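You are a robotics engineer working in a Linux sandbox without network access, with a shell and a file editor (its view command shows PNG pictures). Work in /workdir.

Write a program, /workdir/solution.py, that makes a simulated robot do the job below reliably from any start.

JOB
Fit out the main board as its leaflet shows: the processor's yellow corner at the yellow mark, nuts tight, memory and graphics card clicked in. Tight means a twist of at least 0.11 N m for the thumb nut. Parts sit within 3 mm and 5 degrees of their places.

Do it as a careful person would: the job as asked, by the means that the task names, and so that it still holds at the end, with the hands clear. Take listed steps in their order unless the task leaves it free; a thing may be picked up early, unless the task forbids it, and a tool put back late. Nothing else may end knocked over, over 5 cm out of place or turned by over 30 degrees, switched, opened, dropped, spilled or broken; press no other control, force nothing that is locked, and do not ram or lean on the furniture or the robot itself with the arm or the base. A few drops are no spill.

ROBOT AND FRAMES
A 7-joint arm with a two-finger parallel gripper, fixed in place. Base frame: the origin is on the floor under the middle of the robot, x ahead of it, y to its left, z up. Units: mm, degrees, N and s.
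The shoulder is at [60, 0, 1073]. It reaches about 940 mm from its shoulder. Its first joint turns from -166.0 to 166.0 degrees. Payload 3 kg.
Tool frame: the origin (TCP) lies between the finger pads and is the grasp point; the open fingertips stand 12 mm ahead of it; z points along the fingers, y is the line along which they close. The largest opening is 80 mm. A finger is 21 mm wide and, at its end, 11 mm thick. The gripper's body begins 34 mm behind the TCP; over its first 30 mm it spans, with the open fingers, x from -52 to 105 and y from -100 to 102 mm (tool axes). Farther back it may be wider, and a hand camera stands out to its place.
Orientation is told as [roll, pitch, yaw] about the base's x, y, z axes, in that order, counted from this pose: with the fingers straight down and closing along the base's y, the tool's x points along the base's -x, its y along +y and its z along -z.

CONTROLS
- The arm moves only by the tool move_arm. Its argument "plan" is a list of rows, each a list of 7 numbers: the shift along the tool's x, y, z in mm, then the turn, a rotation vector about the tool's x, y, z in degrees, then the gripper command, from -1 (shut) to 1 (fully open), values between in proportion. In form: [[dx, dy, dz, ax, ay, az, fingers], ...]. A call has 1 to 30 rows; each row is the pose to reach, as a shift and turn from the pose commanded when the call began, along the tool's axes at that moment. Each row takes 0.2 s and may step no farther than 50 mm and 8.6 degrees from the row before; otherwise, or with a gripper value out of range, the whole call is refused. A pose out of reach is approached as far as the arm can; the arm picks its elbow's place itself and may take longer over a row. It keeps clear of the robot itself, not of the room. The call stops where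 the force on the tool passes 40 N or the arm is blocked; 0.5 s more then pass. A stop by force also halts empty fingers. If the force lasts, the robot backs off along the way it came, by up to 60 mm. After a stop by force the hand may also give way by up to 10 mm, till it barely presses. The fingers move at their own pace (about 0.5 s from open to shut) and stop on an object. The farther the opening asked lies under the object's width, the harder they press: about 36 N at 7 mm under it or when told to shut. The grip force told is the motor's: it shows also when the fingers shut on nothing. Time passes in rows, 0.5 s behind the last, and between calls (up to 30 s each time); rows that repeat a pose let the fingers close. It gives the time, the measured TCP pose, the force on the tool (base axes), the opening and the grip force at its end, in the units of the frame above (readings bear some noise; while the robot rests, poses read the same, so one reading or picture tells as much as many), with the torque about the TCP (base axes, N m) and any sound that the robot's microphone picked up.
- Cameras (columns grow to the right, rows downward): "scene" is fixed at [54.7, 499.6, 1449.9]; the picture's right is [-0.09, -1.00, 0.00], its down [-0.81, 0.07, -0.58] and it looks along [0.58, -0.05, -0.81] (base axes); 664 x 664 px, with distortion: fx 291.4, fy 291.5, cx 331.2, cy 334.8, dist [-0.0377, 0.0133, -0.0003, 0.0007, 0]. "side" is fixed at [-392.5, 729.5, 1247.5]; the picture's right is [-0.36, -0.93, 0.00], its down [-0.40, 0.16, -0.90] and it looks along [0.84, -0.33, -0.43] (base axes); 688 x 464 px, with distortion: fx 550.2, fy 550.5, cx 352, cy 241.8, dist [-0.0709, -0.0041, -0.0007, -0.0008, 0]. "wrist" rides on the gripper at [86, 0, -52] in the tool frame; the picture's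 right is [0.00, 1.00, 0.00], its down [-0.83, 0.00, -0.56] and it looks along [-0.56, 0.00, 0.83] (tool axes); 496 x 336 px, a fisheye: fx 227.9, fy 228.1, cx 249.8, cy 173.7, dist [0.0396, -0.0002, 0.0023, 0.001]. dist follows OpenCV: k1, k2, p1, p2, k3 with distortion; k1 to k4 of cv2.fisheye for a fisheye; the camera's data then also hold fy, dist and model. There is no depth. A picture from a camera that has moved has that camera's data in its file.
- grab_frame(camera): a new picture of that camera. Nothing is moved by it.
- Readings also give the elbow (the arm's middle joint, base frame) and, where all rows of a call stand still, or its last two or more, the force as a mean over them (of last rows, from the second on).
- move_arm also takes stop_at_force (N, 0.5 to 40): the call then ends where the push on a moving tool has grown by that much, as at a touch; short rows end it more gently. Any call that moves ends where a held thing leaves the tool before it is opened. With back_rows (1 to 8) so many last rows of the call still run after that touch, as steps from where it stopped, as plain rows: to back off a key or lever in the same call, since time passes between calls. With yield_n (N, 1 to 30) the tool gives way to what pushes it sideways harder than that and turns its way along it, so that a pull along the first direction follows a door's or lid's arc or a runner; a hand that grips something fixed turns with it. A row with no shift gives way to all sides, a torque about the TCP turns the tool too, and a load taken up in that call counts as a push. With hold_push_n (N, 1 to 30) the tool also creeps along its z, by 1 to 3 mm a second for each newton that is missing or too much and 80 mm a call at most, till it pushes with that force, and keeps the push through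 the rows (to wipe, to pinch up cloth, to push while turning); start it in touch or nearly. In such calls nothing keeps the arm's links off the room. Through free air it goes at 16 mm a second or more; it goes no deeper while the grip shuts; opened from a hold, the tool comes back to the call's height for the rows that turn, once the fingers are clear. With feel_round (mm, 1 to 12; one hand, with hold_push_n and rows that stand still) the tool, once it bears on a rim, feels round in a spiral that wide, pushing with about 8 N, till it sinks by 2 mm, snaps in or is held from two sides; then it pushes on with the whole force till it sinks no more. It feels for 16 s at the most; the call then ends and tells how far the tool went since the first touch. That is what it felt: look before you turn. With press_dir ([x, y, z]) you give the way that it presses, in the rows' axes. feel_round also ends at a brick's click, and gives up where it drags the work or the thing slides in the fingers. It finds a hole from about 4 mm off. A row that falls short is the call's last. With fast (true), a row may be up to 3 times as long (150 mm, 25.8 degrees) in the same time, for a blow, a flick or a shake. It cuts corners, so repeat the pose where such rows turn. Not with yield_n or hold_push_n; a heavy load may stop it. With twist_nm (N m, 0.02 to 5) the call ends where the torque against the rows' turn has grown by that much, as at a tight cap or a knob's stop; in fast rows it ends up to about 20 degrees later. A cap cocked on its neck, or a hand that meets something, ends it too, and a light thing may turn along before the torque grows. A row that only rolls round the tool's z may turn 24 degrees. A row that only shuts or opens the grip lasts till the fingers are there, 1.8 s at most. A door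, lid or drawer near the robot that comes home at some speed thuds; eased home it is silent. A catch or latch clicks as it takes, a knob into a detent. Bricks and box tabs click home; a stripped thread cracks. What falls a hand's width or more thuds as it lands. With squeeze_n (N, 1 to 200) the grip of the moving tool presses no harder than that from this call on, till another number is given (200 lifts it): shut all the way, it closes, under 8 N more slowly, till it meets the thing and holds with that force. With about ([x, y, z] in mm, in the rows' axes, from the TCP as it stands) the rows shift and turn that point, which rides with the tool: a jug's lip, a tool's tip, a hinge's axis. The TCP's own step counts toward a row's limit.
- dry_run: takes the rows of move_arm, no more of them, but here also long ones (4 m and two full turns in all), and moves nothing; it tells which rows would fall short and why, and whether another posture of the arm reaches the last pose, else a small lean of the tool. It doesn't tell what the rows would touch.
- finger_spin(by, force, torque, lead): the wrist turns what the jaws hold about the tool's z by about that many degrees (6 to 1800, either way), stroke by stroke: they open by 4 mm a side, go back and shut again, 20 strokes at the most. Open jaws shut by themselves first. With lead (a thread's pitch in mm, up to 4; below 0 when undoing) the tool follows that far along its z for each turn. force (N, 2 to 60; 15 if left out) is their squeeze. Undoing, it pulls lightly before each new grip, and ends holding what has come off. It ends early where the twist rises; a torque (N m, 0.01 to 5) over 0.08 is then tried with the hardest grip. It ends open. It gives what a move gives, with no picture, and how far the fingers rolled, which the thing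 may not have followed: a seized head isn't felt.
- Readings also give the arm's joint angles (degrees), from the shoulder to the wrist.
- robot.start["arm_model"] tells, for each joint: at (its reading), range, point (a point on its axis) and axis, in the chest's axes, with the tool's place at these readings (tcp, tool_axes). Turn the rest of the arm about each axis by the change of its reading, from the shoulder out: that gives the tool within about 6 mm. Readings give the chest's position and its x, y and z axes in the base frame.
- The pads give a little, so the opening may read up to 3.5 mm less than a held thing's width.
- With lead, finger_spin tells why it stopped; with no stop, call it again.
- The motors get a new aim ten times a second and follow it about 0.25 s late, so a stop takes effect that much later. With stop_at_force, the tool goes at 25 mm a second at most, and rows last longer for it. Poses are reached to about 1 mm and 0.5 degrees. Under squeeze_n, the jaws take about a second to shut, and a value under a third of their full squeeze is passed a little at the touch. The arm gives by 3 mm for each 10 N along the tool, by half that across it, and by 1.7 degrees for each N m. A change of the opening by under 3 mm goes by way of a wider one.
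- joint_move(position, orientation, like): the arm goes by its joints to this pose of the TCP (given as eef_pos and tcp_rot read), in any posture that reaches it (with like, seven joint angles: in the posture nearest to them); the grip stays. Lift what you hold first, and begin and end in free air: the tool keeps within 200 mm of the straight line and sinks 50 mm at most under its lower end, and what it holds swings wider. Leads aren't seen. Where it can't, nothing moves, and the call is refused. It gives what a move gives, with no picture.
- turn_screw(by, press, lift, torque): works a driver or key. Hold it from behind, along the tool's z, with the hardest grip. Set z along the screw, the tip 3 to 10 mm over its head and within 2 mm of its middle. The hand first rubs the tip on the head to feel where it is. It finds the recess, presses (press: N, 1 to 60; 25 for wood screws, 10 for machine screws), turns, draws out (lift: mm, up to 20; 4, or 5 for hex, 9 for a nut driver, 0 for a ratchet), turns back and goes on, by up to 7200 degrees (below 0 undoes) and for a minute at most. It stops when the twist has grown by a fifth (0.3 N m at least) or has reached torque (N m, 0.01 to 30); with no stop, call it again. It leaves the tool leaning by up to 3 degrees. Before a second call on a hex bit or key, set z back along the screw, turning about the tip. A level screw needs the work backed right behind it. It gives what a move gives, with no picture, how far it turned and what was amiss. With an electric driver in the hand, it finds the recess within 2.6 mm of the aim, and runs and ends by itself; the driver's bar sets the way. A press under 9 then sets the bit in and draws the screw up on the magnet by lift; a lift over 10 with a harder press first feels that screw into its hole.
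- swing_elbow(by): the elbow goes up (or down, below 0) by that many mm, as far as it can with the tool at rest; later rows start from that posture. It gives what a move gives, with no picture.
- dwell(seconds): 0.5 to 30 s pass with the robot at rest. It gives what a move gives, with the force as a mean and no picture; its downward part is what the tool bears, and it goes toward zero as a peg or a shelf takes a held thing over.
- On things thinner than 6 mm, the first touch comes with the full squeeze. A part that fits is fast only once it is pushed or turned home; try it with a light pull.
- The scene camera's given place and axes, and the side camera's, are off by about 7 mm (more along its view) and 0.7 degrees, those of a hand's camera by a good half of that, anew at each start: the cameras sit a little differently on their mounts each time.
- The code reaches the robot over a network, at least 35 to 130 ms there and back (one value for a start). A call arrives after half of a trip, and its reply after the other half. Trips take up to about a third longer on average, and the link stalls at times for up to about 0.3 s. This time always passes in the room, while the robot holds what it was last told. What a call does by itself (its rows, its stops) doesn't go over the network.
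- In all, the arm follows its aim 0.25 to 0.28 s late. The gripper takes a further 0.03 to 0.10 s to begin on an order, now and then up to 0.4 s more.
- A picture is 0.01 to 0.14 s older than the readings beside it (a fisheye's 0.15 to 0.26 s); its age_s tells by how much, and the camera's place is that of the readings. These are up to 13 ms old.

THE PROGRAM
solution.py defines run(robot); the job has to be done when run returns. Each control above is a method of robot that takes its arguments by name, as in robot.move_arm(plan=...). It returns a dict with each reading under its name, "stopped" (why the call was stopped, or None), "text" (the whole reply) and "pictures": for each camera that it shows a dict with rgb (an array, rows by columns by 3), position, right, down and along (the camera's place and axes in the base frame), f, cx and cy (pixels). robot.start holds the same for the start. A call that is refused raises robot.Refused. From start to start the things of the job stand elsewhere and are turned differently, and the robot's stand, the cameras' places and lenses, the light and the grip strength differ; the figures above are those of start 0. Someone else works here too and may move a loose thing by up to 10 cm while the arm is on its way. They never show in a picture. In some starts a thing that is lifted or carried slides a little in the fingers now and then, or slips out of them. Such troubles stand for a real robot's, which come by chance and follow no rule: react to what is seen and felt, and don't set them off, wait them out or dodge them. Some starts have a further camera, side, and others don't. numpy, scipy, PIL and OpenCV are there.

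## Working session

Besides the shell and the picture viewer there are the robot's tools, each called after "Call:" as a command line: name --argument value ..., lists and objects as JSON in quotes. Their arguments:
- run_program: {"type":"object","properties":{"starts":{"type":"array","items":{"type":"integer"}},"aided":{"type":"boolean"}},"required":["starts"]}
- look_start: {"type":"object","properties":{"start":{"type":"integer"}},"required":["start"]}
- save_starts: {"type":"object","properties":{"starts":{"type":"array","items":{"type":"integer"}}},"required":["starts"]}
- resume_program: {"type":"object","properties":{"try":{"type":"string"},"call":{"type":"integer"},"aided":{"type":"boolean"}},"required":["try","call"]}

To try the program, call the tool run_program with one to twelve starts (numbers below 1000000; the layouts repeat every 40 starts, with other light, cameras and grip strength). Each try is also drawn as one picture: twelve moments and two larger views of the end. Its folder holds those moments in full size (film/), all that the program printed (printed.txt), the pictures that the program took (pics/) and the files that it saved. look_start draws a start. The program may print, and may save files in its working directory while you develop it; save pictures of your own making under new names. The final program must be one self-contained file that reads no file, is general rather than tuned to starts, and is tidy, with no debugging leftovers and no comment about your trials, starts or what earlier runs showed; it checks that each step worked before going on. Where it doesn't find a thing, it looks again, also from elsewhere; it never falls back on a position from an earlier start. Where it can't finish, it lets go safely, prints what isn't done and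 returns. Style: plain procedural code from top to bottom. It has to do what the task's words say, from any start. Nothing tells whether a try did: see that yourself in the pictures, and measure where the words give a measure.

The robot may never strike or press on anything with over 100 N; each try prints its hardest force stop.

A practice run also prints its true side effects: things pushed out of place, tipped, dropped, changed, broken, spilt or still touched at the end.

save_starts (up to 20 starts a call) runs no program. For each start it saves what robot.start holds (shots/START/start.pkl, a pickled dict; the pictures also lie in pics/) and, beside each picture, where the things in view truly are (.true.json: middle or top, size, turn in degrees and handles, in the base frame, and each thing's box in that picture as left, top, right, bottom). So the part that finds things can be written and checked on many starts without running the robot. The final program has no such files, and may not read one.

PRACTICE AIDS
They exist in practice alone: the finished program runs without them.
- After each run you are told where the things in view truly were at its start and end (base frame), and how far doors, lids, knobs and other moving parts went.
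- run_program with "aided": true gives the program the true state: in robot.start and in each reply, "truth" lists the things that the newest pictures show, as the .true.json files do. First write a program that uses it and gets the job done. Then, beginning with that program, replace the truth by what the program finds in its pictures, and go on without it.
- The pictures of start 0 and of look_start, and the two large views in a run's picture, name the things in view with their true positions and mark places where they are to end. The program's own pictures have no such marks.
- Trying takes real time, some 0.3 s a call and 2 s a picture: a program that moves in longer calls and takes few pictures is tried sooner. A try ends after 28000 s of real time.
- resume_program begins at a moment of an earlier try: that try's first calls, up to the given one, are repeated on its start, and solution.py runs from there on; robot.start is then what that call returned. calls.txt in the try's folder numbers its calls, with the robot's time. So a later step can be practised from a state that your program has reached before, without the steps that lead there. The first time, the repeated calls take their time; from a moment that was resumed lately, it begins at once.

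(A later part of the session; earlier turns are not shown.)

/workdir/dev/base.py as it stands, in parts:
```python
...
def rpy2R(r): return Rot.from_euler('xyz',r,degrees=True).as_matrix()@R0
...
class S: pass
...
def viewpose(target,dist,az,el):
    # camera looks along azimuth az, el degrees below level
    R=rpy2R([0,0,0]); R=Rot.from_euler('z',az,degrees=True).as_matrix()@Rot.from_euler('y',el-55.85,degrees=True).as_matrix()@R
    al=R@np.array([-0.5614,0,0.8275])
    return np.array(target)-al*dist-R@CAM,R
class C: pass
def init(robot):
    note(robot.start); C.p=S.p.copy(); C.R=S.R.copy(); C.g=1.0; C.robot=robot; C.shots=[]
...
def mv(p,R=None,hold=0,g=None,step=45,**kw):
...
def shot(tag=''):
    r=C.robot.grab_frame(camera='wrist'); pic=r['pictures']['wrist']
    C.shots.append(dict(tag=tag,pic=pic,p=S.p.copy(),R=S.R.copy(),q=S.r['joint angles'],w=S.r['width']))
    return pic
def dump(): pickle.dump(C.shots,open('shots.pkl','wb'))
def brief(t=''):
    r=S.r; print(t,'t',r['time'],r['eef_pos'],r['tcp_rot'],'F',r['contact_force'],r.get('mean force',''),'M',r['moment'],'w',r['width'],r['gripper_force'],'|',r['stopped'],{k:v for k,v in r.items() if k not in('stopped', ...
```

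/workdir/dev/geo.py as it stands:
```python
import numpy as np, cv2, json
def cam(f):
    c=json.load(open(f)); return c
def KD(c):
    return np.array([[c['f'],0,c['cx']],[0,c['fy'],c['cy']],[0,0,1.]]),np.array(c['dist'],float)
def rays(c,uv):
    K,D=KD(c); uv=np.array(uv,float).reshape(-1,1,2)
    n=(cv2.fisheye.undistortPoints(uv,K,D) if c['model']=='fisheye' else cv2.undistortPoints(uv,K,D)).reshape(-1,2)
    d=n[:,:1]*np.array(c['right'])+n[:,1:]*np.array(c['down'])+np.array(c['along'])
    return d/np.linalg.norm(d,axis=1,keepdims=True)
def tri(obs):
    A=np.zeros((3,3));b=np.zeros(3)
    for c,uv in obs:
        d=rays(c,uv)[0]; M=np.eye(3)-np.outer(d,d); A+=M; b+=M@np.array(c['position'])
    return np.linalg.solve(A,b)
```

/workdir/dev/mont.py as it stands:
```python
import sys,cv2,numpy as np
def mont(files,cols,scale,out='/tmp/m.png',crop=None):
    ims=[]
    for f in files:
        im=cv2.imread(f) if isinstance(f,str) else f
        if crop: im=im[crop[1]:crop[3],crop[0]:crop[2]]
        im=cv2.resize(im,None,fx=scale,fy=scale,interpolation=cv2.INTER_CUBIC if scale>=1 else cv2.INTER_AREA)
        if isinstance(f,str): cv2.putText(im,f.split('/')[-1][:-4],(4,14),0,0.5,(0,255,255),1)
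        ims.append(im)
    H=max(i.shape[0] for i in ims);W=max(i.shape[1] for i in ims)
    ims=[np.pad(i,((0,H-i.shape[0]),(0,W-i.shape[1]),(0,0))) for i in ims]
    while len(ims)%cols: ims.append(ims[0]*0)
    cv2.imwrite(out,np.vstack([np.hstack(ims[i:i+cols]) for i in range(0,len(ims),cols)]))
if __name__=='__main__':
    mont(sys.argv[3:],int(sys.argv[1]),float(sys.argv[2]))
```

```bash
cd /workdir; cat > dev/ba.py <<'E'
import sys,pickle,numpy as np,cv2
sys.path.insert(0,'/workdir/dev')
from geo import *
from scipy.spatial.transform import Rotation as Rot
from scipy.optimize import least_squares
sh=pickle.load(open(sys.argv[1],'rb'))
for s in sh[:6]:
    c=s['pic']; Rc=np.array([c['right'],c['down'],c['along']]).T
    print((s['R'].T@(c['position']-s['p'])).round(2),Rot.from_matrix(s['R'].T@Rc).as_euler('xyz',degrees=True).round(2))
def proj(c,Xc):
    r=np.hypot(Xc[:,0],Xc[:,1]); th=np.arctan2(r,Xc[:,2]); k=c['dist']; t2=th*th
    s=th*(1+t2*(k[0]+t2*(k[1]+t2*(k[2]+t2*k[3]))))/np.maximum(r,1e-9)
    return np.c_[c['f']*s*Xc[:,0]+c['cx'],c['fy']*s*Xc[:,1]+c['cy']]
def ortho(c,ctr,half,res,z):
    g=np.arange(-half,half,res); X,Y=np.meshgrid(ctr[0]+g,ctr[1]-g)
    P=np.c_[X.ravel(),Y.ravel(),np.full(X.size,z)]
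    Rc=np.array([c['right'],c['down'],c['along']]).T
    uv=proj(c,(P-c['position'])@Rc).astype(np.float32).reshape(*X.shape,2)
    return cv2.remap(c['rgb'],uv,None,cv2.INTER_CUBIC),uv
sift=cv2.SIFT_create(contrastThreshold=0.015,enable_precise_upscale=True)
F=[]
for s in sh:
    c=s['pic']; im,uv=ortho(c,(457,367),230,0.6,757)
    ok=((uv[...,0]>15)&(uv[...,0]<480)&(uv[...,1]>4)&(uv[...,1]<222)).astype(np.uint8)
    kp=sift.detect(cv2.cvtColor(im,cv2.COLOR_RGB2GRAY),ok)
    u={}
    for k in kp:
        if k.size<14: k.angle=0; u[k.pt]=k
    kp,de=sift.compute(cv2.cvtColor(im,cv2.COLOR_RGB2GRAY),list(u.values()))
    xy=np.array([k.pt for k in kp],np.float32)
    px=cv2.remap(uv,xy[None],None,cv2.INTER_LINEAR)[0]
    F.append((xy,px,de/np.linalg.norm(de,axis=1,keepdims=True)))
par={}
def find(a):
    while par.setdefault(a,a)!=a: a=par[a]
    return a
for i in range(len(F)):
    for j in range(i):
        d=np.linalg.norm(F[i][0][:,None]-F[j][0][None],axis=2); sim=F[i][2]@F[j][2].T; sim[d>22]=0
        b=sim.argmax(1); a=sim.argmax(0)
        for k in range(len(b)):
            if a[b[k]]==k and sim[k,b[k]]>0.95 and np.sort(sim[k])[-2]<sim[k,b[k]]-0.05: par[find((i,k))]=find((j,b[k]))
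tr={}
for a in list(par): tr.setdefault(find(a),[]).append(a)
tr=[t for t in tr.values() if len(t)>=5 and len({i for i,_ in t})==len(t)]
print(len(tr),sum(map(len,tr)))
ti=np.array([n for n,t in enumerate(tr) for _ in t]); vi=np.array([i for t in tr for i,_ in t]); uv=np.array([F[i][1][k] for t in tr for i,k in t])
X0=np.array([tri([(sh[i]['pic'],F[i][1][k]) for i,k in t]) for t in tr])
Rs=np.array([np.array([s['pic'][k] for k in('right','down','along')]).T for s in sh]); Ps=np.array([s['pic']['position'] for s in sh])
c0=sh[0]['pic']
def res(x,mode):
    X=x[12:].reshape(-1,3)
    Xc=np.einsum('nij,ni->nj',Rs[vi],X[ti]-Ps[vi])
    Xc=(Xc-x[:3])@Rot.from_rotvec(x[3:6],degrees=True).as_matrix()
    c=dict(c0)
    if mode: c['f']+=x[6];c['fy']+=x[6];c['cx']+=x[7];c['cy']+=x[8]; c['dist']=c0['dist']+[x[9]*.01,0,0,0]
    return (proj(c,Xc)-uv).ravel()
from scipy.sparse import lil_matrix
J=lil_matrix((2*len(ti),12+X0.size)); J[:,:12]=1
for n,t in enumerate(ti): J[2*n:2*n+2,12+3*t:15+3*t]=1
x=np.r_[np.zeros(12),X0.ravel()]
for mode,fs in ((0,2),(0,.3),(1,.3)):
    o=least_squares(res,x,args=(mode,),jac_sparsity=J,loss='soft_l1' if fs>1 else 'cauchy',f_scale=fs,max_nfev=150,x_scale='jac'); x=o.x
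    e=o.fun.reshape(-1,2); print(mode,x[:10].round(2),np.median(np.linalg.norm(e,axis=1)))
    if mode==0: xs=x.copy()
e=res(xs,0).reshape(-1,2)
for i in range(len(sh)): print(i,sh[i]['tag'],(vi==i).sum(),np.median(e[vi==i],axis=0).round(2),end=' | ')
X=xs[12:].reshape(-1,3); print(np.histogram(X[:,2],np.arange(735,795,1.)))
np.save('/tmp/he.npy',xs[:6])
E
python3 dev/ba.py runs/006_start38/shots.pkl
```

```text
[ 86.13   0.28 -52.53] [-3.422e+01  4.000e-02  8.999e+01]
[ 85.56   0.45 -52.61] [-3.419e+01 -3.000e-02  9.004e+01]
[ 85.66   0.31 -52.92] [-3.419e+01  5.000e-02  8.997e+01]
[ 8.575e+01  5.000e-02 -5.249e+01] [-3.42e+01  3.00e-02  9.00e+01]
[ 85.43   0.28 -52.35] [-3.415e+01  5.000e-02  8.997e+01]
[ 86.35  -0.34 -52.63] [-3.420e+01  3.000e-02  8.997e+01]
14 81
0 [-1.    4.62  2.94  0.57  0.48  0.43  0.    0.    0.    0.  ] 0.4154501063769559
0 [-1.    4.62  2.94  0.57  0.48  0.43  0.    0.    0.    0.  ] 0.4154501070530146
1 [-1.14  4.63  3.23  0.54  0.51  0.37 -0.43 -0.07 -0.05  0.66] 0.31719944379276493
0 -37_230_85 2 [-0.21  0.22] | 1 -37_150_58 2 [0.18 0.23] | 2 -37_150_68 1 [-0.77 -0.29] | 3 -37_150_68 0 [nan nan] | 4 -37_200_42 0 [nan nan] | 5 8_230_85 7 [-0.08  0.07] | 6 8_150_58 4 [-0.17 -0.19] | 7 8_150_68 2 [ 0.18 -0.4 ] | 8 8_150_68 2 [ 0.08 -0.25] | 9 8_200_42 1 [0.9  0.87] | 10 53_230_85 11 [0.04 0.15] | 11 53_150_58 4 [0.28 0.1 ] | 12 53_150_68 2 [0.52 0.35] | 13 53_150_68 1 [-1.37  0.16] | 14 53_200_42 1 [-5.17 -2.01] | 15 98_230_85 10 [-0.13 -0.23] | 16 98_150_58 2 [-0.18  0.49] | 17 98_150_68 2 [0.08 0.97] | 18 98_150_68 1 [1.738e+01 1.000e-02] | 19 98_200_42 0 [nan nan] | 20 143_230_85 11 [0.15 0.1 ] | 21 143_150_58 2 [ 1.1  -0.49] | 22 143_150_68 0 [nan nan] | 23 143_150_68 0 [nan nan] | 24 143_200_42 0 [nan nan] | 25 188_230_85 9 [-0.02  0.03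] | 26 188_150_58 2 [-0.32  0.08] | 27 188_150_68 1 [-12.     1.63] | 28 188_150_68 1 [2.47 0.96] | 29 188_200_42 0 [nan nan] | (array([0, 0, 1, 0, 0, 0, 0, 0, 0, 1, 0, 0, 0, 0, 0, 0, 0, 0, 0, 0, 0, 0,
       0, 0, 1, 0, 0, 0, 0, 0, 0, 0, 0, 0, 0, 0, 0, 0, 0, 0, 2, 2, 2, 0,
       1, 1, 1, 1, 1, 0, 0, 0, 0, 0, 0, 0, 0, 0, 0]), array([735., 736., 737., 738., 739., 740., 741., 742., 743., 744., 745.,
       746., 747., 748., 749., 750., 751., 752., 753., 754., 755., 756.,
       757., 758., 759., 760., 761., 762., 763., 764., 765., 766., 767.,
       768., 769., 770., 771., 772., 773., 774., 775., 776., 777., 778.,
       779., 780., 781., 782., 783., 784., 785., 786., 787., 788., 789.,
       790., 791., 792., 793., 794.]))
numpy/_core/fromnumeric.py:3860: RuntimeWarning: Mean of empty slice.
  return _methods._mean(a, axis=axis, dtype=dtype,
numpy/_core/_methods.py:136: RuntimeWarning: invalid value encountered in divide
  ret = um.true_divide(
```

```bash
cd /workdir; sed -i 's/sim\[k,b\[k\]\]>0.95 and np.sort(sim\[k\])\[-2\]<sim\[k,b\[k\]\]-0.05/sim[k,b[k]]>0.9 and np.sort(sim[k])[-2]<sim[k,b[k]]-0.03/; s/230,0.6,757/230,0.6,762/' dev/ba.py
cat > dev/lib.py <<'E'
import sys,pickle,numpy as np,cv2
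from scipy.spatial.transform import Rotation as Rot
def proj(c,Xc):
    r=np.hypot(Xc[:,0],Xc[:,1]); th=np.arctan2(r,Xc[:,2]); k=c['dist']; t2=th*th
    s=th*(1+t2*(k[0]+t2*(k[1]+t2*(k[2]+t2*k[3]))))/np.maximum(r,1e-9)
    return np.c_[c['f']*s*Xc[:,0]+c['cx'],c['fy']*s*Xc[:,1]+c['cy']]
def campose(c,he):
    Rc=np.array([c['right'],c['down'],c['along']]).T
    return c['position']+Rc@he[:3], Rc@Rot.from_rotvec(he[3:],degrees=True).as_matrix()
def ortho(c,he,o,ex,ey,hx,hy,res):
    X,Y=np.meshgrid(np.arange(-hx,hx+1e-6,res),np.arange(hy,-hy-1e-6,-res))
    P=o+X.reshape(-1,1)*ex+Y.reshape(-1,1)*ey
    p,Rc=campose(c,he)
    uv=proj(c,(P-p)@Rc).astype(np.float32).reshape(*X.shape,2)
    ok=(uv[...,0]>15)&(uv[...,0]<480)&(uv[...,1]>2)&((uv[...,1]<226)|((abs(uv[...,0]-254)<70)&(uv[...,1]<320)))
    return cv2.remap(c['rgb'],uv,None,cv2.INTER_CUBIC),ok
def grid(im,hx,hy,res,step=10):
    im=im.copy()
    for v in range(-int(hx//step)*step,int(hx)+1,step):
        u=int(round((v+hx)/res)); cv2.line(im,(u,0),(u,6),(255,255,0)); cv2.putText(im,str(v),(u-10,18),0,0.4,(255,255,0))
        for w in range(-int(hy//step)*step,int(hy)+1,step): cv2.circle(im,(u,int(round((hy-w)/res))),1,(255,0,255),-1)
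    for w in range(-int(hy//step)*step,int(hy)+1,step):
        u=int(round((hy-w)/res)); cv2.putText(im,str(w),(0,u+4),0,0.4,(255,255,0))
    return im
E
python3 dev/ba.py runs/006_start38/shots.pkl 2>&1 | tail -n +7 | cut -c1-300 | head -8
cat > /tmp/t.py <<'E'
import sys; sys.path.insert(0,'/workdir/dev')
from lib import *
sh=pickle.load(open('/workdir/runs/006_start38/shots.pkl','rb')); he=np.load('/tmp/he.npy')
Rb=Rot.from_euler('z',-127,degrees=True).as_matrix()
out=[]
for z in (758,761,764,767,770,775):
    A=[];
    for s in sh:
        im,ok=ortho(s['pic'],he,np.array([457,367,z]),Rb[:,0],Rb[:,1],120,120,0.4)
        A.append(np.where(ok[...,None],im,np.nan).astype(np.float32))
    m=np.nan_to_num(np.nanmean(A,axis=0)).astype(np.uint8); cv2.putText(m,str(z),(5,20),0,.7,(255,0,0),2); out.append(m)
cv2.imwrite('/tmp/a.png',np.vstack([np.hstack(out[:3]),np.hstack(out[3:])])[...,::-1])
E
python3 /tmp/t.py
```

```text
79 573
0 [-0.37  2.65  4.92  0.02  0.28  0.05  0.    0.    0.    0.  ] 0.5183784410998309
0 [-0.37  2.65  4.92  0.02  0.28  0.05  0.    0.    0.    0.  ] 0.5158298228671785
1 [-0.46  2.59  4.99  0.03  0.3   0.08  0.27 -0.09 -0.07  0.12] 0.48116949995654557
0 -37_230_85 29 [0.09 0.09] | 1 -37_150_58 26 [-0.07 -0.02] | 2 -37_150_68 16 [-0.31 -0.41] | 3 -37_150_68 17 [0.07 0.16] | 4 -37_200_42 9 [ 0.1 -0.1] | 5 8_230_85 43 [0.1  0.11] | 6 8_150_58 34 [ 0.15 -0.15] | 7 8_150_68 14 [ 0.21 -0.29] | 8 8_150_68 13 [ 0.04 -0.06] | 9 8_200_42 9 [ 0.12 -0.08] | 
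        1,  0,  0,  0,  0,  0,  2,  0,  0,  0,  1,  0,  1,  0,  2,  0,  3,
       14,  0,  2,  3, 12,  8,  0,  0,  5,  7,  7,  0,  6,  0,  1,  1,  0,
        0,  0,  0,  0,  0,  0,  0,  0]), array([735., 736., 737., 738., 739., 740., 741., 742., 743., 744., 745.,
```

View /tmp/a.png

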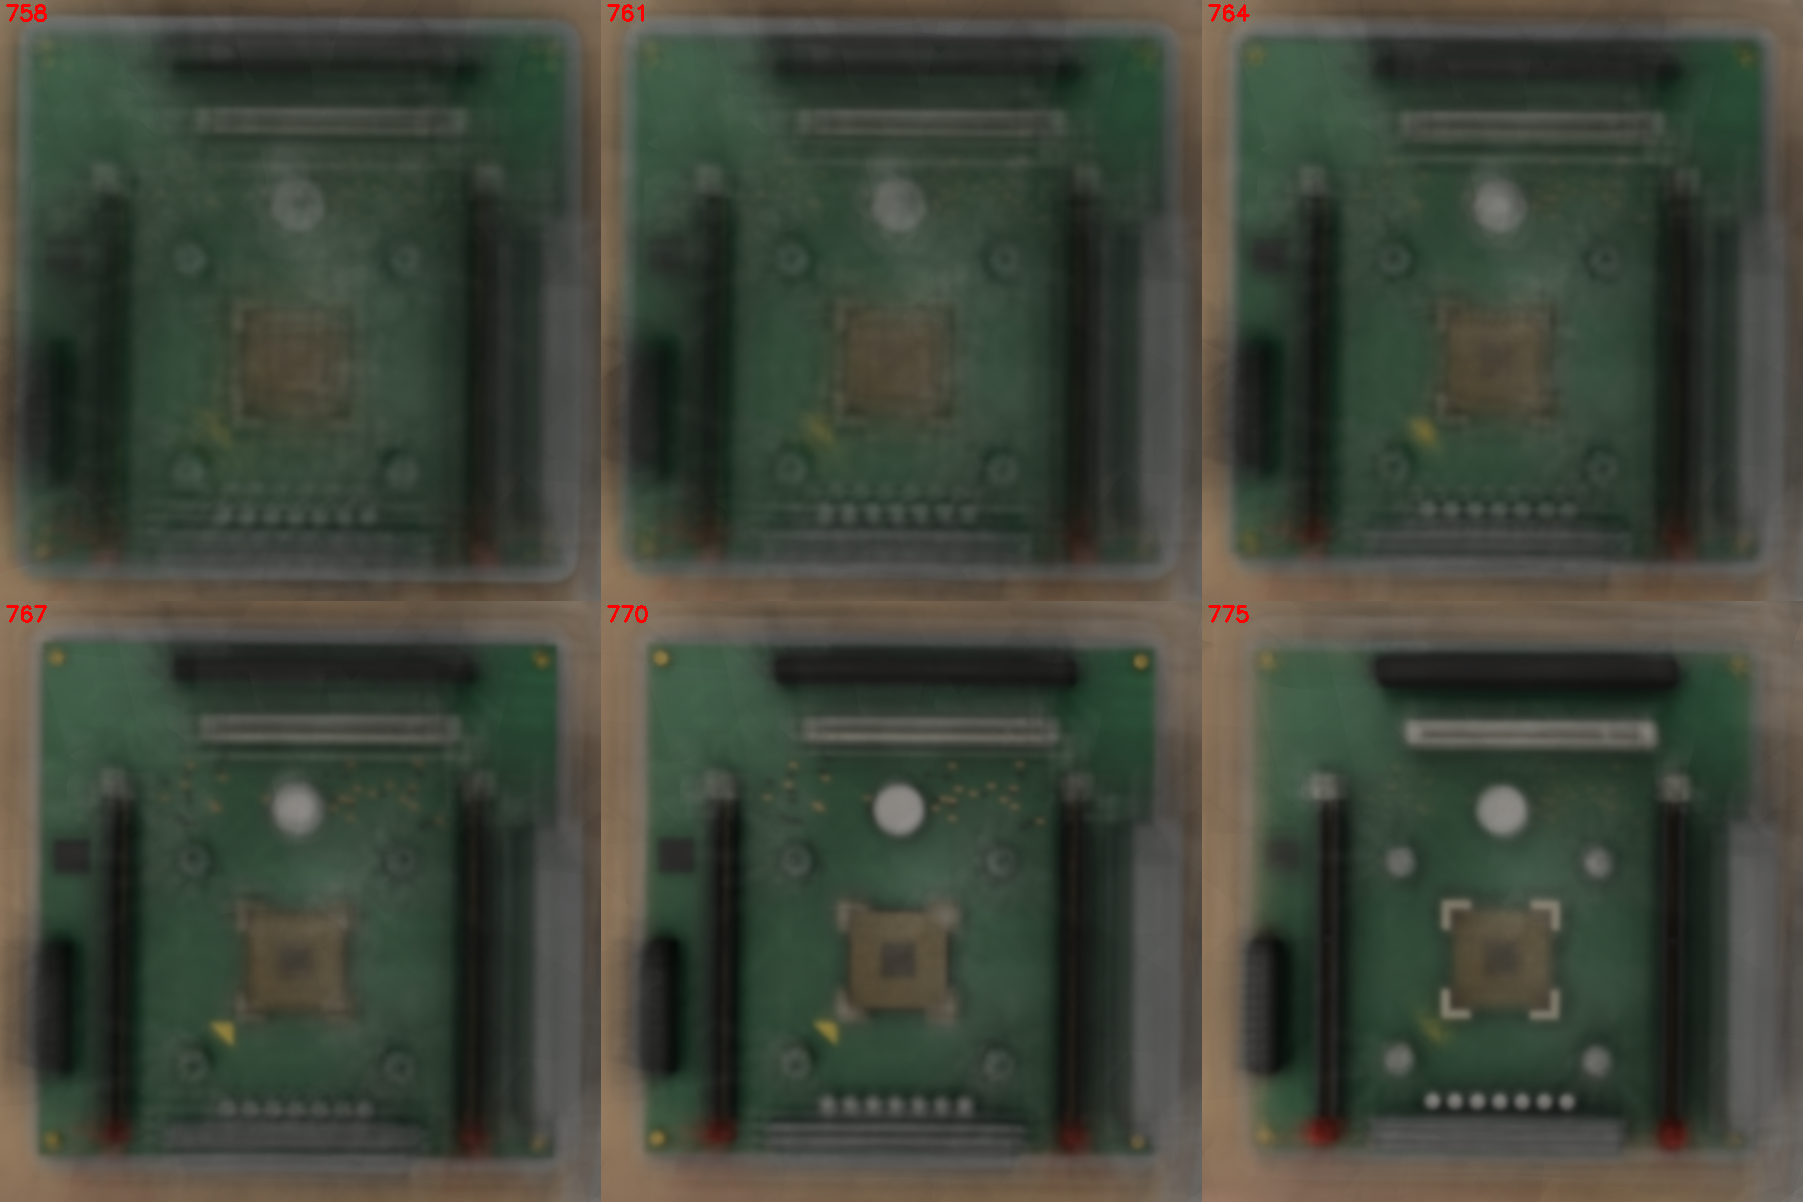

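```bash
cd /workdir; cat > /tmp/t.py <<'E'
import sys; sys.path.insert(0,'/workdir/dev')
from lib import *
import warnings; warnings.simplefilter('ignore')
sh=pickle.load(open('/workdir/runs/006_start38/shots.pkl','rb')); he=np.load('/tmp/he.npy')
Rb=Rot.from_euler('z',-127.4,degrees=True).as_matrix()
o=np.array([457,367,0])+Rb@[-1.1,0,0]
res=0.16
A=[]
for s in sh:
    if '_42' in s['tag']: continue
    im,ok=ortho(s['pic'],he,o+[0,0,776.5],Rb[:,0],Rb[:,1],116,116,res)
    A.append(np.where(ok[...,None],im,np.nan).astype(np.float16))
m=np.nan_to_num(np.nanmedian(np.array(A),axis=0).astype(np.float32))
m=(255*(m/255)**0.7*1.15).clip(0,255).astype(np.uint8)
cv2.imwrite('/tmp/a.png',grid(m,116,116,res)[...,::-1])
E
python3 /tmp/t.py; cd runs/006_start38/pics; ls *wrist.png | wc -l; python3 - <<'E'
import sys; sys.path.insert(0,'/workdir/dev')
from lib import *
from mont import mont
sh=pickle.load(open('/workdir/runs/006_start38/shots.pkl','rb'))
g=lambda im:(255*(im[...,::-1]/255)**0.7*1.1).clip(0,255).astype(np.uint8)
mont([g(sh[i]['pic']['rgb'])[:270,60:440] for i in (1,9,12,23)],2,2.5)
E
```

```text
31
```

View /tmp/a.png

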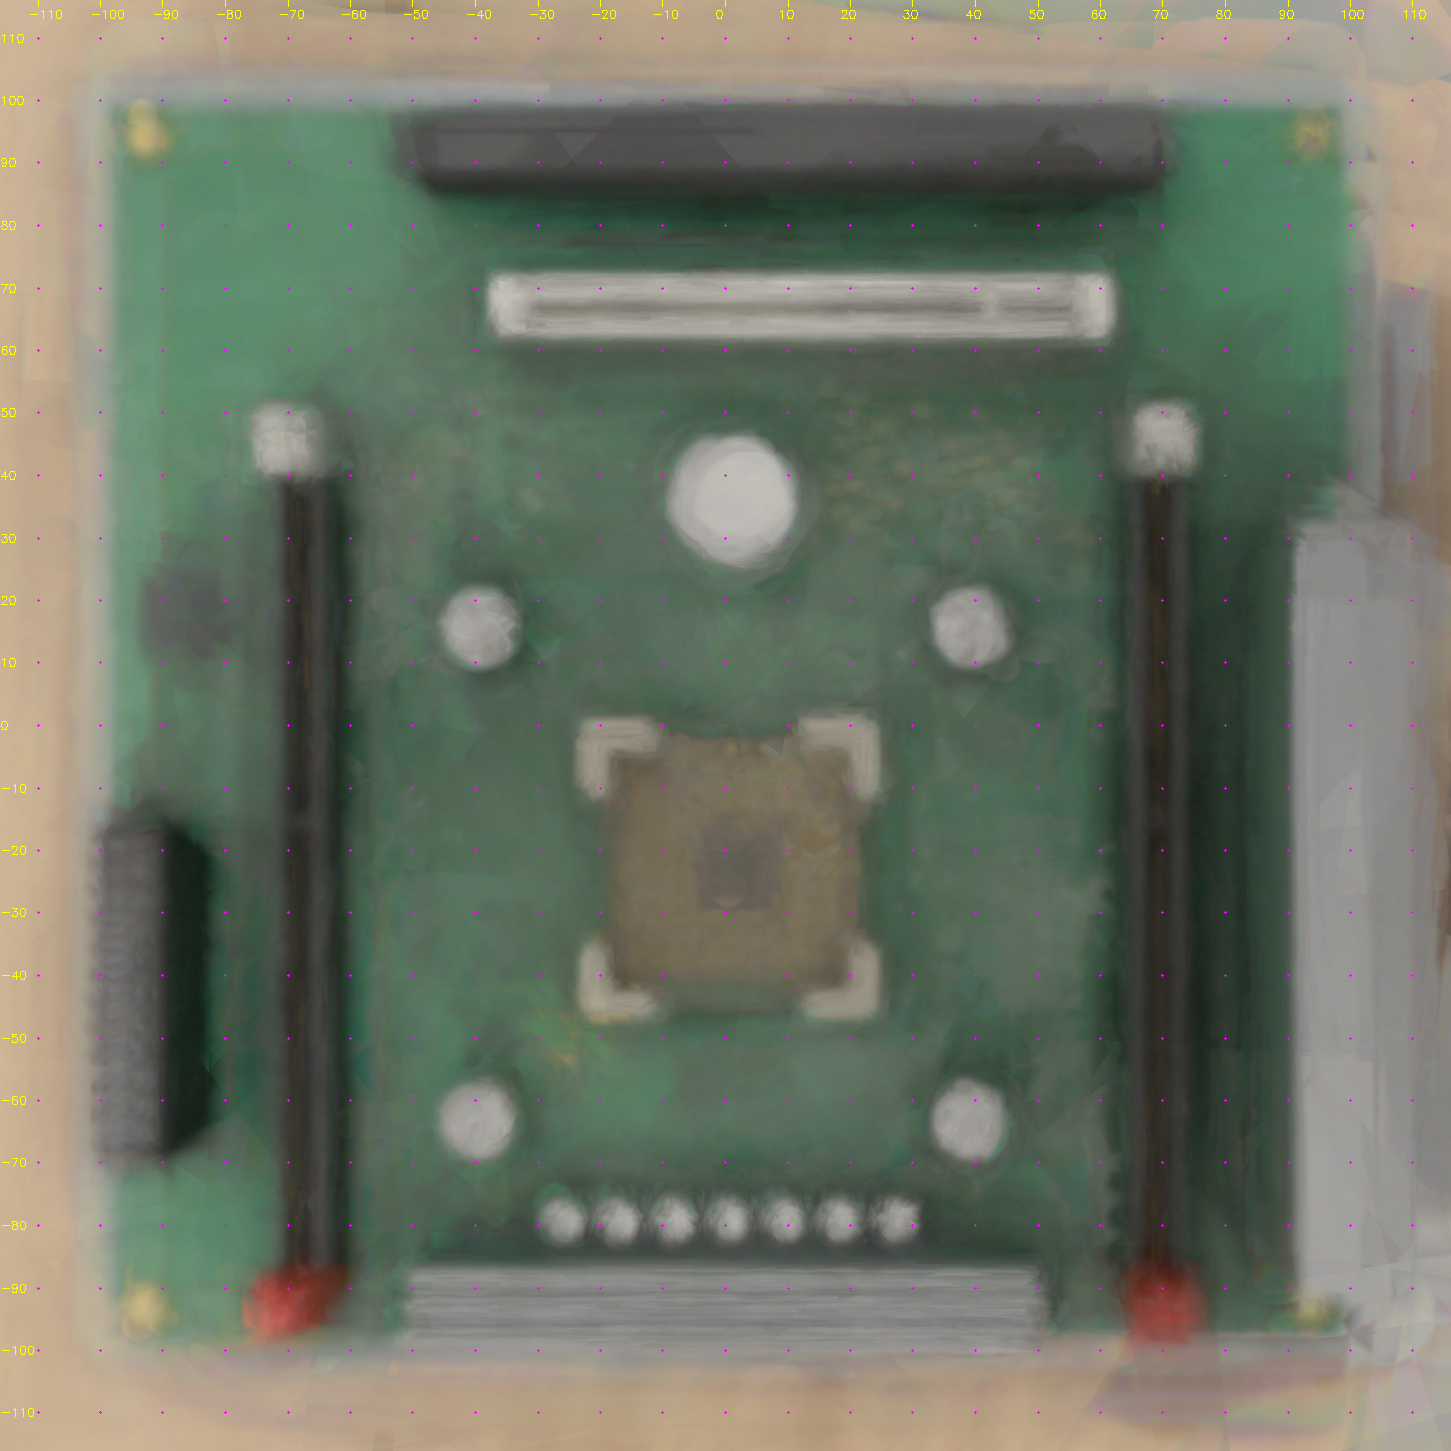

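View /tmp/m.png

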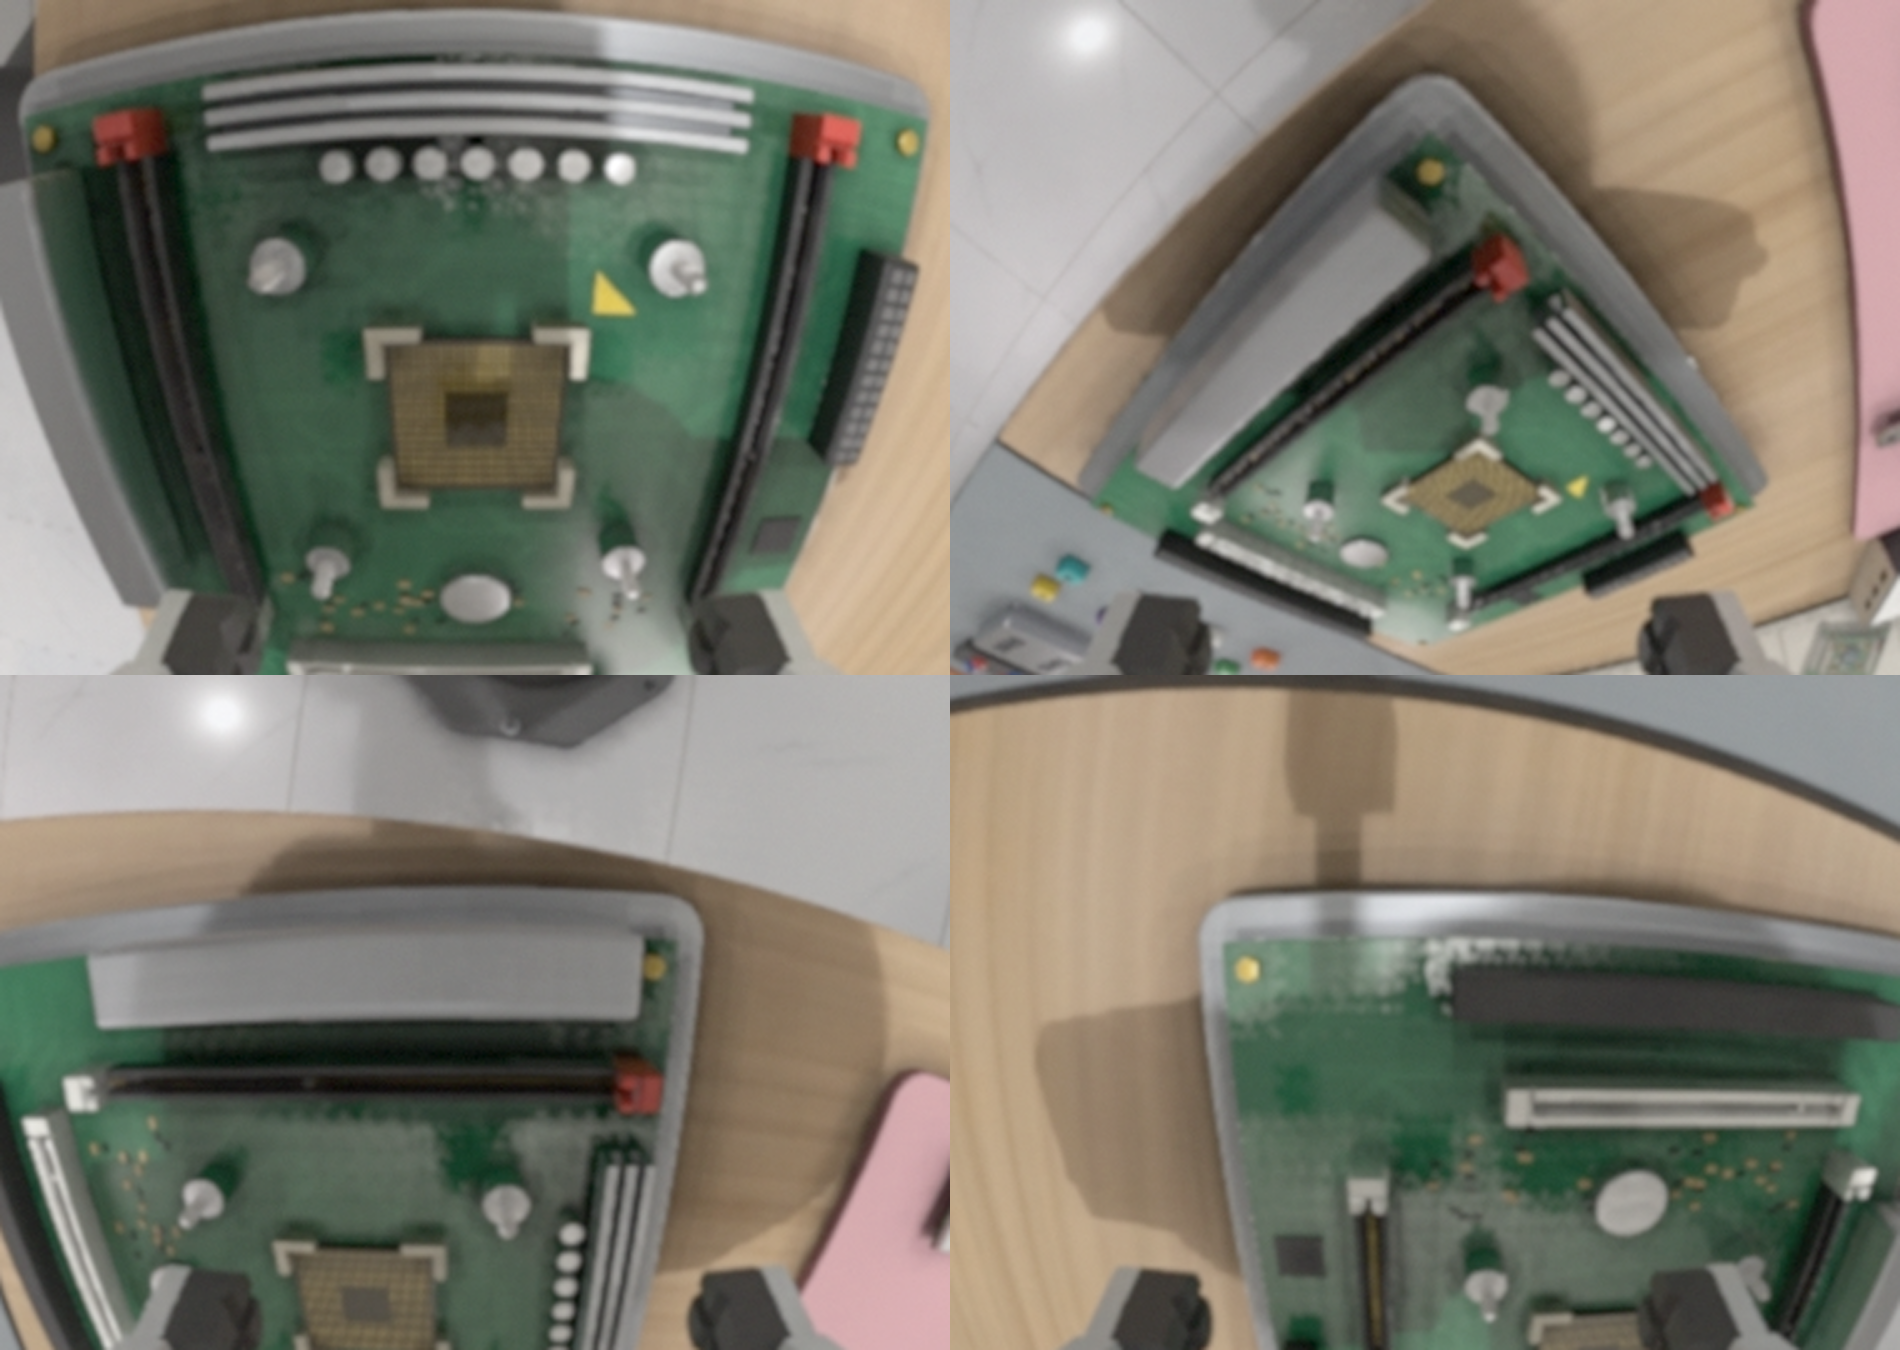

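```bash
cd /workdir; cat dev/base.py > solution.py; cat >> solution.py <<'E'
def az(a): return np.array([np.cos(np.radians(a)),np.sin(np.radians(a)),0])
def tr(names):
    r=C.robot.grab_frame(camera='scene')
    for t in r['truth']:
        if t['name'] in names: print('   ',t)
def run(robot):
    init(robot)
    P=np.array([398,454,900.]); mv(P,rpy2R([0,0,45]),g=-1,hold=2); shot()
    print([t for t in robot.grab_frame(camera='wrist')['truth'] if 'holder' in t['name']])
    P[2]=790; mv(P); P[2]=750; mv(P,stop_at_force=3); brief('table')
    P=S.p+[0,0,4]; mv(P,hold=1); brief('up')
    for k in range(1,7):
        mv(P+az(135)*k*5,hold=2,stop_at_force=25); brief('push'); 
        if S.r['stopped']: break
    mv(P); mv(P+[0,0,120]); tr(['processor','graphics card','parts holder','main board'])
    B=np.array([537,375,0.]); G=B+az(55)*91+az(145)*-28
    mv(G+[0,0,860],rpy2R([0,0,145]),g=0,hold=2); shot(); mv(G+[0,0,790],hold=2); brief(); mv(C.p,g=-1,hold=4); brief('grip'); shot()
    P=C.p.copy()
    for k in range(1,8):
        mv(P+az(215)*k*10,hold=2,stop_at_force=30); brief('drag')
        if S.r['stopped']: break
    mv(C.p,g=0,hold=3); mv(C.p+[0,0,100]); tr(['main board'])
E
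```

```text
(no output)
```

Call:
run_program --starts '[0]' --aided true

```text
start 0: the program ran to its end; ended at 36 s after 30 calls; force stops 0; side effects: none; picture: runs/007_start0/film.png
truly, at the start (base frame, mm): main board middle [537.0, 375.0, 765.0], turned 55.0 degrees; processor middle [334.0, 490.0, 760.0], turned -45.0 degrees; water block middle [438.0, 598.0, 766.0], turned 124.0 degrees; thumb nut middle [249.0, 601.0, 762.0], turned -124.0 degrees; thumb nut middle [129.0, 627.0, 753.0], turned -144.0 degrees; thumb nut middle [226.0, 521.0, 753.0], turned -116.0 degrees; thumb nut middle [247.0, 476.0, 753.0], turned -78.0 degrees; memory stick middle [304.0, 684.0, 769.0], turned -45.0 degrees; memory stick middle [339.0, 648.0, 769.0], turned -45.0 degrees; graphics card middle [459.0, 701.0, 805.0], turned -45.0 degrees; keycap middle [662.0, 163.0, 746.0], turned -50.0 degrees; keycap middle [701.0, 202.0, 746.0], turned -39.0 degrees; keycap middle [699.0, 126.0, 746.0], turned -42.0 degrees; keycap middle [740.0, 240.0, 746.0], turned -50.0 degrees; keycap middle [738.0, 165.0, 746.0], turned -45.0 degrees
truly, at the end (base frame, mm): main board middle [475.0, 333.0, 765.0], turned 54.0 degrees; processor middle [334.0, 490.0, 760.0], turned -45.0 degrees; water block middle [438.0, 598.0, 766.0], turned 124.0 degrees; thumb nut middle [249.0, 601.0, 762.0], turned -124.0 degrees; thumb nut middle [129.0, 627.0, 753.0], turned -144.0 degrees; thumb nut middle [226.0, 521.0, 753.0], turned -116.0 degrees; thumb nut middle [247.0, 476.0, 753.0], turned -78.0 degrees; memory stick middle [304.0, 684.0, 769.0], turned -45.0 degrees; memory stick middle [339.0, 648.0, 769.0], turned -45.0 degrees; graphics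 card middle [459.0, 701.0, 805.0], turned -45.0 degrees; keycap middle [740.0, 240.0, 746.0], turned -50.0 degrees; keycap middle [701.0, 202.0, 746.0], turned -39.0 degrees; keycap middle [779.0, 279.0, 746.0], turned -39.0 degrees; keycap middle [662.0, 163.0, 746.0], turned -50.0 degrees; parts holder middle [377.0, 617.0, 759.0], turned -45.0 degrees; keycap middle [776.0, 204.0, 746.0], turned -42.0 degrees
1] F [-0.3, -0.2, -0.1] [0.03, 0.16, 0.01] M [-0.01, -0.02, -0.03] w 0.0 28.2 | None {}
push t 14.0 [377.0, 475.6, 765.1] [0.2, 0.0, 45.1] F [0.3, -0.2, 0.2] [-0.04, 0.0, 0.15] M [-0.01, -0.02, 0.0] w 0.0 27.8 | None {}
    {'name': 'main board', 'centre': [537.0, 375.0, 765.0], 'size': [225.0, 225.0, 50.0], 'yaw': 55.0, 'tilt': 0, 'foot_top_z': [740.0, 790.0]}
    {'name': 'processor', 'centre': [334.0, 490.0, 760.0], 'size': [40.0, 40.0, 4.0], 'yaw': -45.0, 'tilt': 0, 'foot_top_z': [758.0, 762.0]}
    {'name': 'graphics card', 'centre': [459.0, 701.0, 805.0], 'size': [172.0, 37.0, 112.0], 'yaw': -45.0, 'tilt': 0, 'foot_top_z': [749.0, 861.0]}
    {'name': 'parts holder', 'centre': [377.0, 617.0, 759.0], 'size': [245.0, 320.0, 39.0], 'yaw': -45.0, 'tilt': 0, 'foot_top_z': [740.0, 779.0]}
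 t 21.1 [614.1, 433.0, 790.8] [0.0, 0.5, 144.7] F [0.6, -0.9, -0.3] [0.3, 0.01, -0.66] M [-0.03, -0.02, 0.03] w 40.1 0.1 | None {}
grip t 22.9 [615.0, 433.7, 791.0] [-0.1, 0.5, 144.8] F [2.6, 3.0, -0.2] [2.26, 1.95, -0.08] M [0.04, 0.03, 0.07] w 17.2 35.8 | None {}
drag t 24.4 [608.1, 429.1, 791.3] [-0.1, 0.1, 145.0] F [8.0, 5.5, -0.2] [7.77, 5.84, 0.1] M [-0.19, 0.29, 0.16] w 17.2 36.0 | None {}
drag t 25.8 [600.6, 423.8, 791.1] [-0.1, 0.1, 145.0] F [8.3, 5.4, -0.6] [9.21, 6.03, 0.31] M [-0.03, 0.07, 0.05] w 17.2 35.7 | None {}
drag t 27.2 [591.2, 417.3, 791.2] [-0.1, 0.1, 145.0] F [5.9, 5.1, -0.2] [7.59, 5.38, 0.02] M [0.04, -0.16, 0.0] w 17.3 36.1 | None {}
drag t 28.6 [583.4, 411.6, 791.2] [-0.1, 0.1, 144.9] F [8.0, 5.0, -1.0] [7.97, 5.75, 0.05] M [0.12, -0.09, 0.04] w 17.3 35.9 | None {}
STOP None time: 30.0; eef_pos: [576.5, 407.0, 792.3]; tcp_rot: [-0.6, 0.5, 145.0]; contact_force: [7.6, 6.8, 0.0]; mean force: [8.15, 6.56, -0.11]; moment: [-0.01, -0.35, 0.1]; width: 17.2; gripper_force: 35.9; joint angles: [16.9, 44.4, 23.1, 100.9, -26.2, 39.2, -90.6]; elbow: [316.1, 111.4, 1245.6]; joints allow a tu wanted [571.2 404.8 790. ]
drag t 30.0 [576.5, 407.0, 792.3] [-0.6, 0.5, 145.0] F [7.6, 6.8, 0.0] [8.15, 6.56, -0.11] M [-0.01, -0.35, 0.1] w 17.2 35.9 | None {}
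drag t 31.6 [562.8, 398.7, 791.9] [-0.3, -0.2, 144.8] F [7.3, 4.2, 2.5] [6.9, 4.43, 2.93] M [0.07, 0.16, -0.01] w 17.2 36.4 | None {}
drag t 33.0 [554.9, 393.3, 792.5] [-0.6, 0.1, 144.2] F [9.9, 6.9, 3.1] [9.32, 6.88, 3.49] M [0.14, -0.02, -0.32] w 17.2 36.1 | None {}
    {'name': 'main board', 'centre': [475.0, 333.0, 765.0], 'size': [225.0, 225.0, 50.0], 'yaw': 54.0, 'tilt': 0, 'foot_top_z': [740.0, 790.0]}
```

```bash
cd /workdir; cat dev/base.py > solution.py; cat >> solution.py <<'E'
def az(a): return np.array([np.cos(np.radians(a)),np.sin(np.radians(a)),0])
def tr(names):
    r=C.robot.grab_frame(camera='scene')
    for t in r['truth']:
        if t['name'] in names: print('   ',t)
def run(robot):
    init(robot)
    P=np.array([387.5,422.5,900.]); mv(P,rpy2R([0,0,45]),g=-1,hold=2)
    P[2]=790; mv(P); P[2]=745; mv(P,stop_at_force=3); brief('table')
    P=S.p+[0,0,4]; mv(P,hold=1); brief('up')
    for k in range(1,7):
        mv(P+az(135)*k*5,hold=2,stop_at_force=25); brief('push'); 
        if S.r['stopped']: break
    mv(P); mv(P+[0,0,120]); tr(['processor','graphics card','parts holder','main board'])
    # views of the parts
    for t,d,a,el in [((459,701,790),200,45,45),((400,690,790),170,45,40),((500,640,790),170,45,40),((500,640,800),190,100,40),((500,650,800),200,135,45),((400,740,800),200,-20,50),((440,690,860),150,45,60),((440,690,860),150,135,60),((440,690,860),150,-45,60),
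                     ((320,660,769),170,45,58),((320,660,769),170,135,50),((320,660,769),170,-45,50),((320,660,769),170,90,50),((320,660,769),170,0,50),((438,598,766),170,0,55),((438,598,766),170,90,55),((438,598,766),170,45,55),((334,490,760),125,45,60),((334,490,760),125,135,60),((334,490,760),125,-45,60),((247,476,753),110,45,50),((247,476,753),110,135,50),((247,476,753),110,-45,50)]:
        p,R=viewpose(t,d,a,el)
        if t[1]>550: p[2]=max(p[2],885)
        mv([*C.p[:2],max(C.p[2],900)]); mv([*p[:2],max(p[2],900)],R); mv(p,R,g=1,hold=2); shot(f'{t}')
    dump()
E
```

```text
(no output)
```

Call:
run_program --starts '[0]' --aided true

```text
start 0: the program ran to its end; ended at 134 s after 105 calls; force stops 0; side effects: none; picture: runs/008_start0/film.png
truly, at the start (base frame, mm): main board middle [537.0, 375.0, 765.0], turned 55.0 degrees; processor middle [334.0, 490.0, 760.0], turned -45.0 degrees; water block middle [438.0, 598.0, 766.0], turned 124.0 degrees; thumb nut middle [249.0, 601.0, 762.0], turned -124.0 degrees; thumb nut middle [129.0, 627.0, 753.0], turned -144.0 degrees; thumb nut middle [226.0, 521.0, 753.0], turned -116.0 degrees; thumb nut middle [247.0, 476.0, 753.0], turned -78.0 degrees; memory stick middle [304.0, 684.0, 769.0], turned -45.0 degrees; memory stick middle [339.0, 648.0, 769.0], turned -45.0 degrees; graphics card middle [459.0, 701.0, 805.0], turned -45.0 degrees; keycap middle [662.0, 163.0, 746.0], turned -50.0 degrees; keycap middle [701.0, 202.0, 746.0], turned -39.0 degrees; keycap middle [699.0, 126.0, 746.0], turned -42.0 degrees; keycap middle [740.0, 240.0, 746.0], turned -50.0 degrees; keycap middle [738.0, 165.0, 746.0], turned -45.0 degrees
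truly, at the end (base frame, mm): main board middle [537.0, 375.0, 765.0], turned 55.0 degrees; processor middle [326.0, 500.0, 760.0], turned -47.0 degrees; water block middle [434.0, 604.0, 766.0], turned 121.0 degrees; thumb nut middle [244.0, 615.0, 762.0], turned -126.0 degrees; thumb nut middle [129.0, 627.0, 753.0], turned -144.0 degrees; thumb nut middle [226.0, 521.0, 753.0], turned -116.0 degrees; thumb nut middle [247.0, 476.0, 753.0], turned -78.0 degrees; memory stick middle [302.0, 694.0, 769.0], turned -48.0 degrees; memory stick middle [336.0, 658.0, 769.0], turned -48.0 degrees; graphics card middle [460.0, 705.0, 805.0], turned -47.0 degrees; parts holder middle [373.0, 626.0, 759.0], turned -48.0 degrees; arcade stick case middle [108.0, 829.0, 786.0], turned -45.0 degrees
378.3, 431.5, 756.0] [-0.1, -0.1, 44.9] F [2.8, -5.1, 0.6] [2.96, -4.56, 0.67] M [-0.01, -0.01, -0.02] w 0.0 27.4 | None {}
push t 11.7 [375.0, 435.0, 756.5] [-0.1, -0.1, 44.8] F [3.4, -6.3, 3.3] [2.53, -6.29, 2.62] M [-0.02, -0.02, -0.01] w 0.0 28.3 | None {}
push t 12.9 [371.5, 438.5, 756.4] [-0.1, -0.1, 44.8] F [2.9, -4.4, 2.3] [2.72, -5.0, 2.04] M [-0.03, -0.04, 0.0] w 0.0 28.5 | None {}
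push t 14.1 [368.5, 441.9, 756.9] [-0.1, -0.1, 44.8] F [2.3, -7.0, 3.2] [2.31, -6.53, 3.22] M [-0.01, -0.02, -0.04] w 0.0 27.6 | None {}
    {'name': 'main board', 'centre': [537.0, 375.0, 765.0], 'size': [225.0, 225.0, 50.0], 'yaw': 55.0, 'tilt': 0, 'foot_top_z': [740.0, 790.0]}
    {'name': 'processor', 'centre': [326.0, 500.0, 760.0], 'size': [40.0, 40.0, 4.0], 'yaw': -47.0, 'tilt': 0, 'foot_top_z': [758.0, 762.0]}
    {'name': 'graphics card', 'centre': [460.0, 705.0, 805.0], 'size': [172.0, 37.0, 112.0], 'yaw': -47.0, 'tilt': 0, 'foot_top_z': [749.0, 861.0]}
    {'name': 'parts holder', 'centre': [373.0, 626.0, 759.0], 'size': [245.0, 320.0, 39.0], 'yaw': -48.0, 'tilt': 0, 'foot_top_z': [740.0, 779.0]}
STOP None time: 39.5; eef_pos: [370.7, 747.5, 909.8]; tcp_rot: [0.3, -6.0, -14.8]; contact_force: [-0.9, -0.4, -0.1]; moment: [0.0, 0.0, 0.05]; width: 79.8; gripper_force: 0.1; joint angles: [68.1, 71.8, 2.6, 27.3, -8.4, 80.1, 85.0]; elbow: [175.3, 304.2, 1093.2]; out of reach, approached as far as the arm can: row 20 wanted [364.6 752.9 910.2]
STOP None time: 40.3; eef_pos: [369.3, 747.5, 909.0]; tcp_rot: [0.2, -6.0, -15.7]; contact_force: [0.8, -0.4, 0.5]; moment: [0.0, 0.04, -0.02]; width: 79.8; gripper_force: 0.1; joint angles: [68.1, 70.1, 2.7, 30.4, -8.6, 78.9, 86.2]; elbow: [179.4, 301.9, 1098.6]; out of reach, approached as far as the arm can: row 1  wanted [364.6 752.9 910.2]
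STOP None time: 43.4; eef_pos: [434.1, 700.2, 929.7]; tcp_rot: [-0.4, 2.9, 37.6]; contact_force: [0.0, -0.2, -0.3]; moment: [0.02, 0.01, 0.02]; width: 79.8; gripper_force: 0.0; joint angles: [60.2, 70.1, 5.5, 26.7, -4.4, 86.1, 25.0]; elbow: [211.1, 285.3, 1101.8]; out of reach, approached as far as the arm can: row 8  wanted [445.  695.  931.8]
STOP None time: 44.1; eef_pos: [438.1, 696.4, 930.4]; tcp_rot: [0.1, 3.3, 41.2]; contact_force: [0.3, -0.2, -0.7]; moment: [0.0, 0.01, -0.01]; width: 79.8; gripper_force: 0.0; joint angles: [59.7, 71.1, 6.0, 24.6, -4.5, 87.4, 20.9]; elbow: [215.7, 283.7, 1099.7]; out of reach, approached as far as the arm can: row 1 ( wanted [445.  695.  931.8]
```

```bash
cd /workdir; head -3 runs/008_start0/printed.txt | cut -c1-250
python3 - <<'E'
import sys; sys.path.insert(0,'/workdir/dev')
from lib import *
from mont import mont
sh=pickle.load(open('/workdir/runs/008_start0/shots.pkl','rb'))
g=lambda im:(255*(im[...,::-1]/255)**0.7*1.1).clip(0,255).astype(np.uint8)
mont([g(sh[i]['pic']['rgb'])[:,40:456] for i in (1,3,4,5,10,11)],3,1.6)
E
```

```text
STOP stopped in row 1: the force on the tool changed by as much as was asked; the commanded pose now lies on the row's line, as far along as the tool got time: 5.9; eef_pos: [386.4, 421.9, 751.9]; tcp_rot: [0.0, -0.1, 45.0]; contact_force: [0.0, -0.5
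table t 5.9 [386.4, 421.9, 751.9] [0.0, -0.1, 45.0] F [0.0, -0.5, 0.7]  M [-0.01, -0.02, -0.01] w 0.0 28.1 | stopped in row 1: the force on the tool changed by as much as was asked; the commanded pose now lies on the row's line, as far along as the t
up t 6.9 [386.3, 421.7, 755.4] [0.0, -0.1, 45.0] F [-0.2, 0.1, -0.2]  M [0.0, 0.0, -0.03] w 0.0 27.7 | None {}
```

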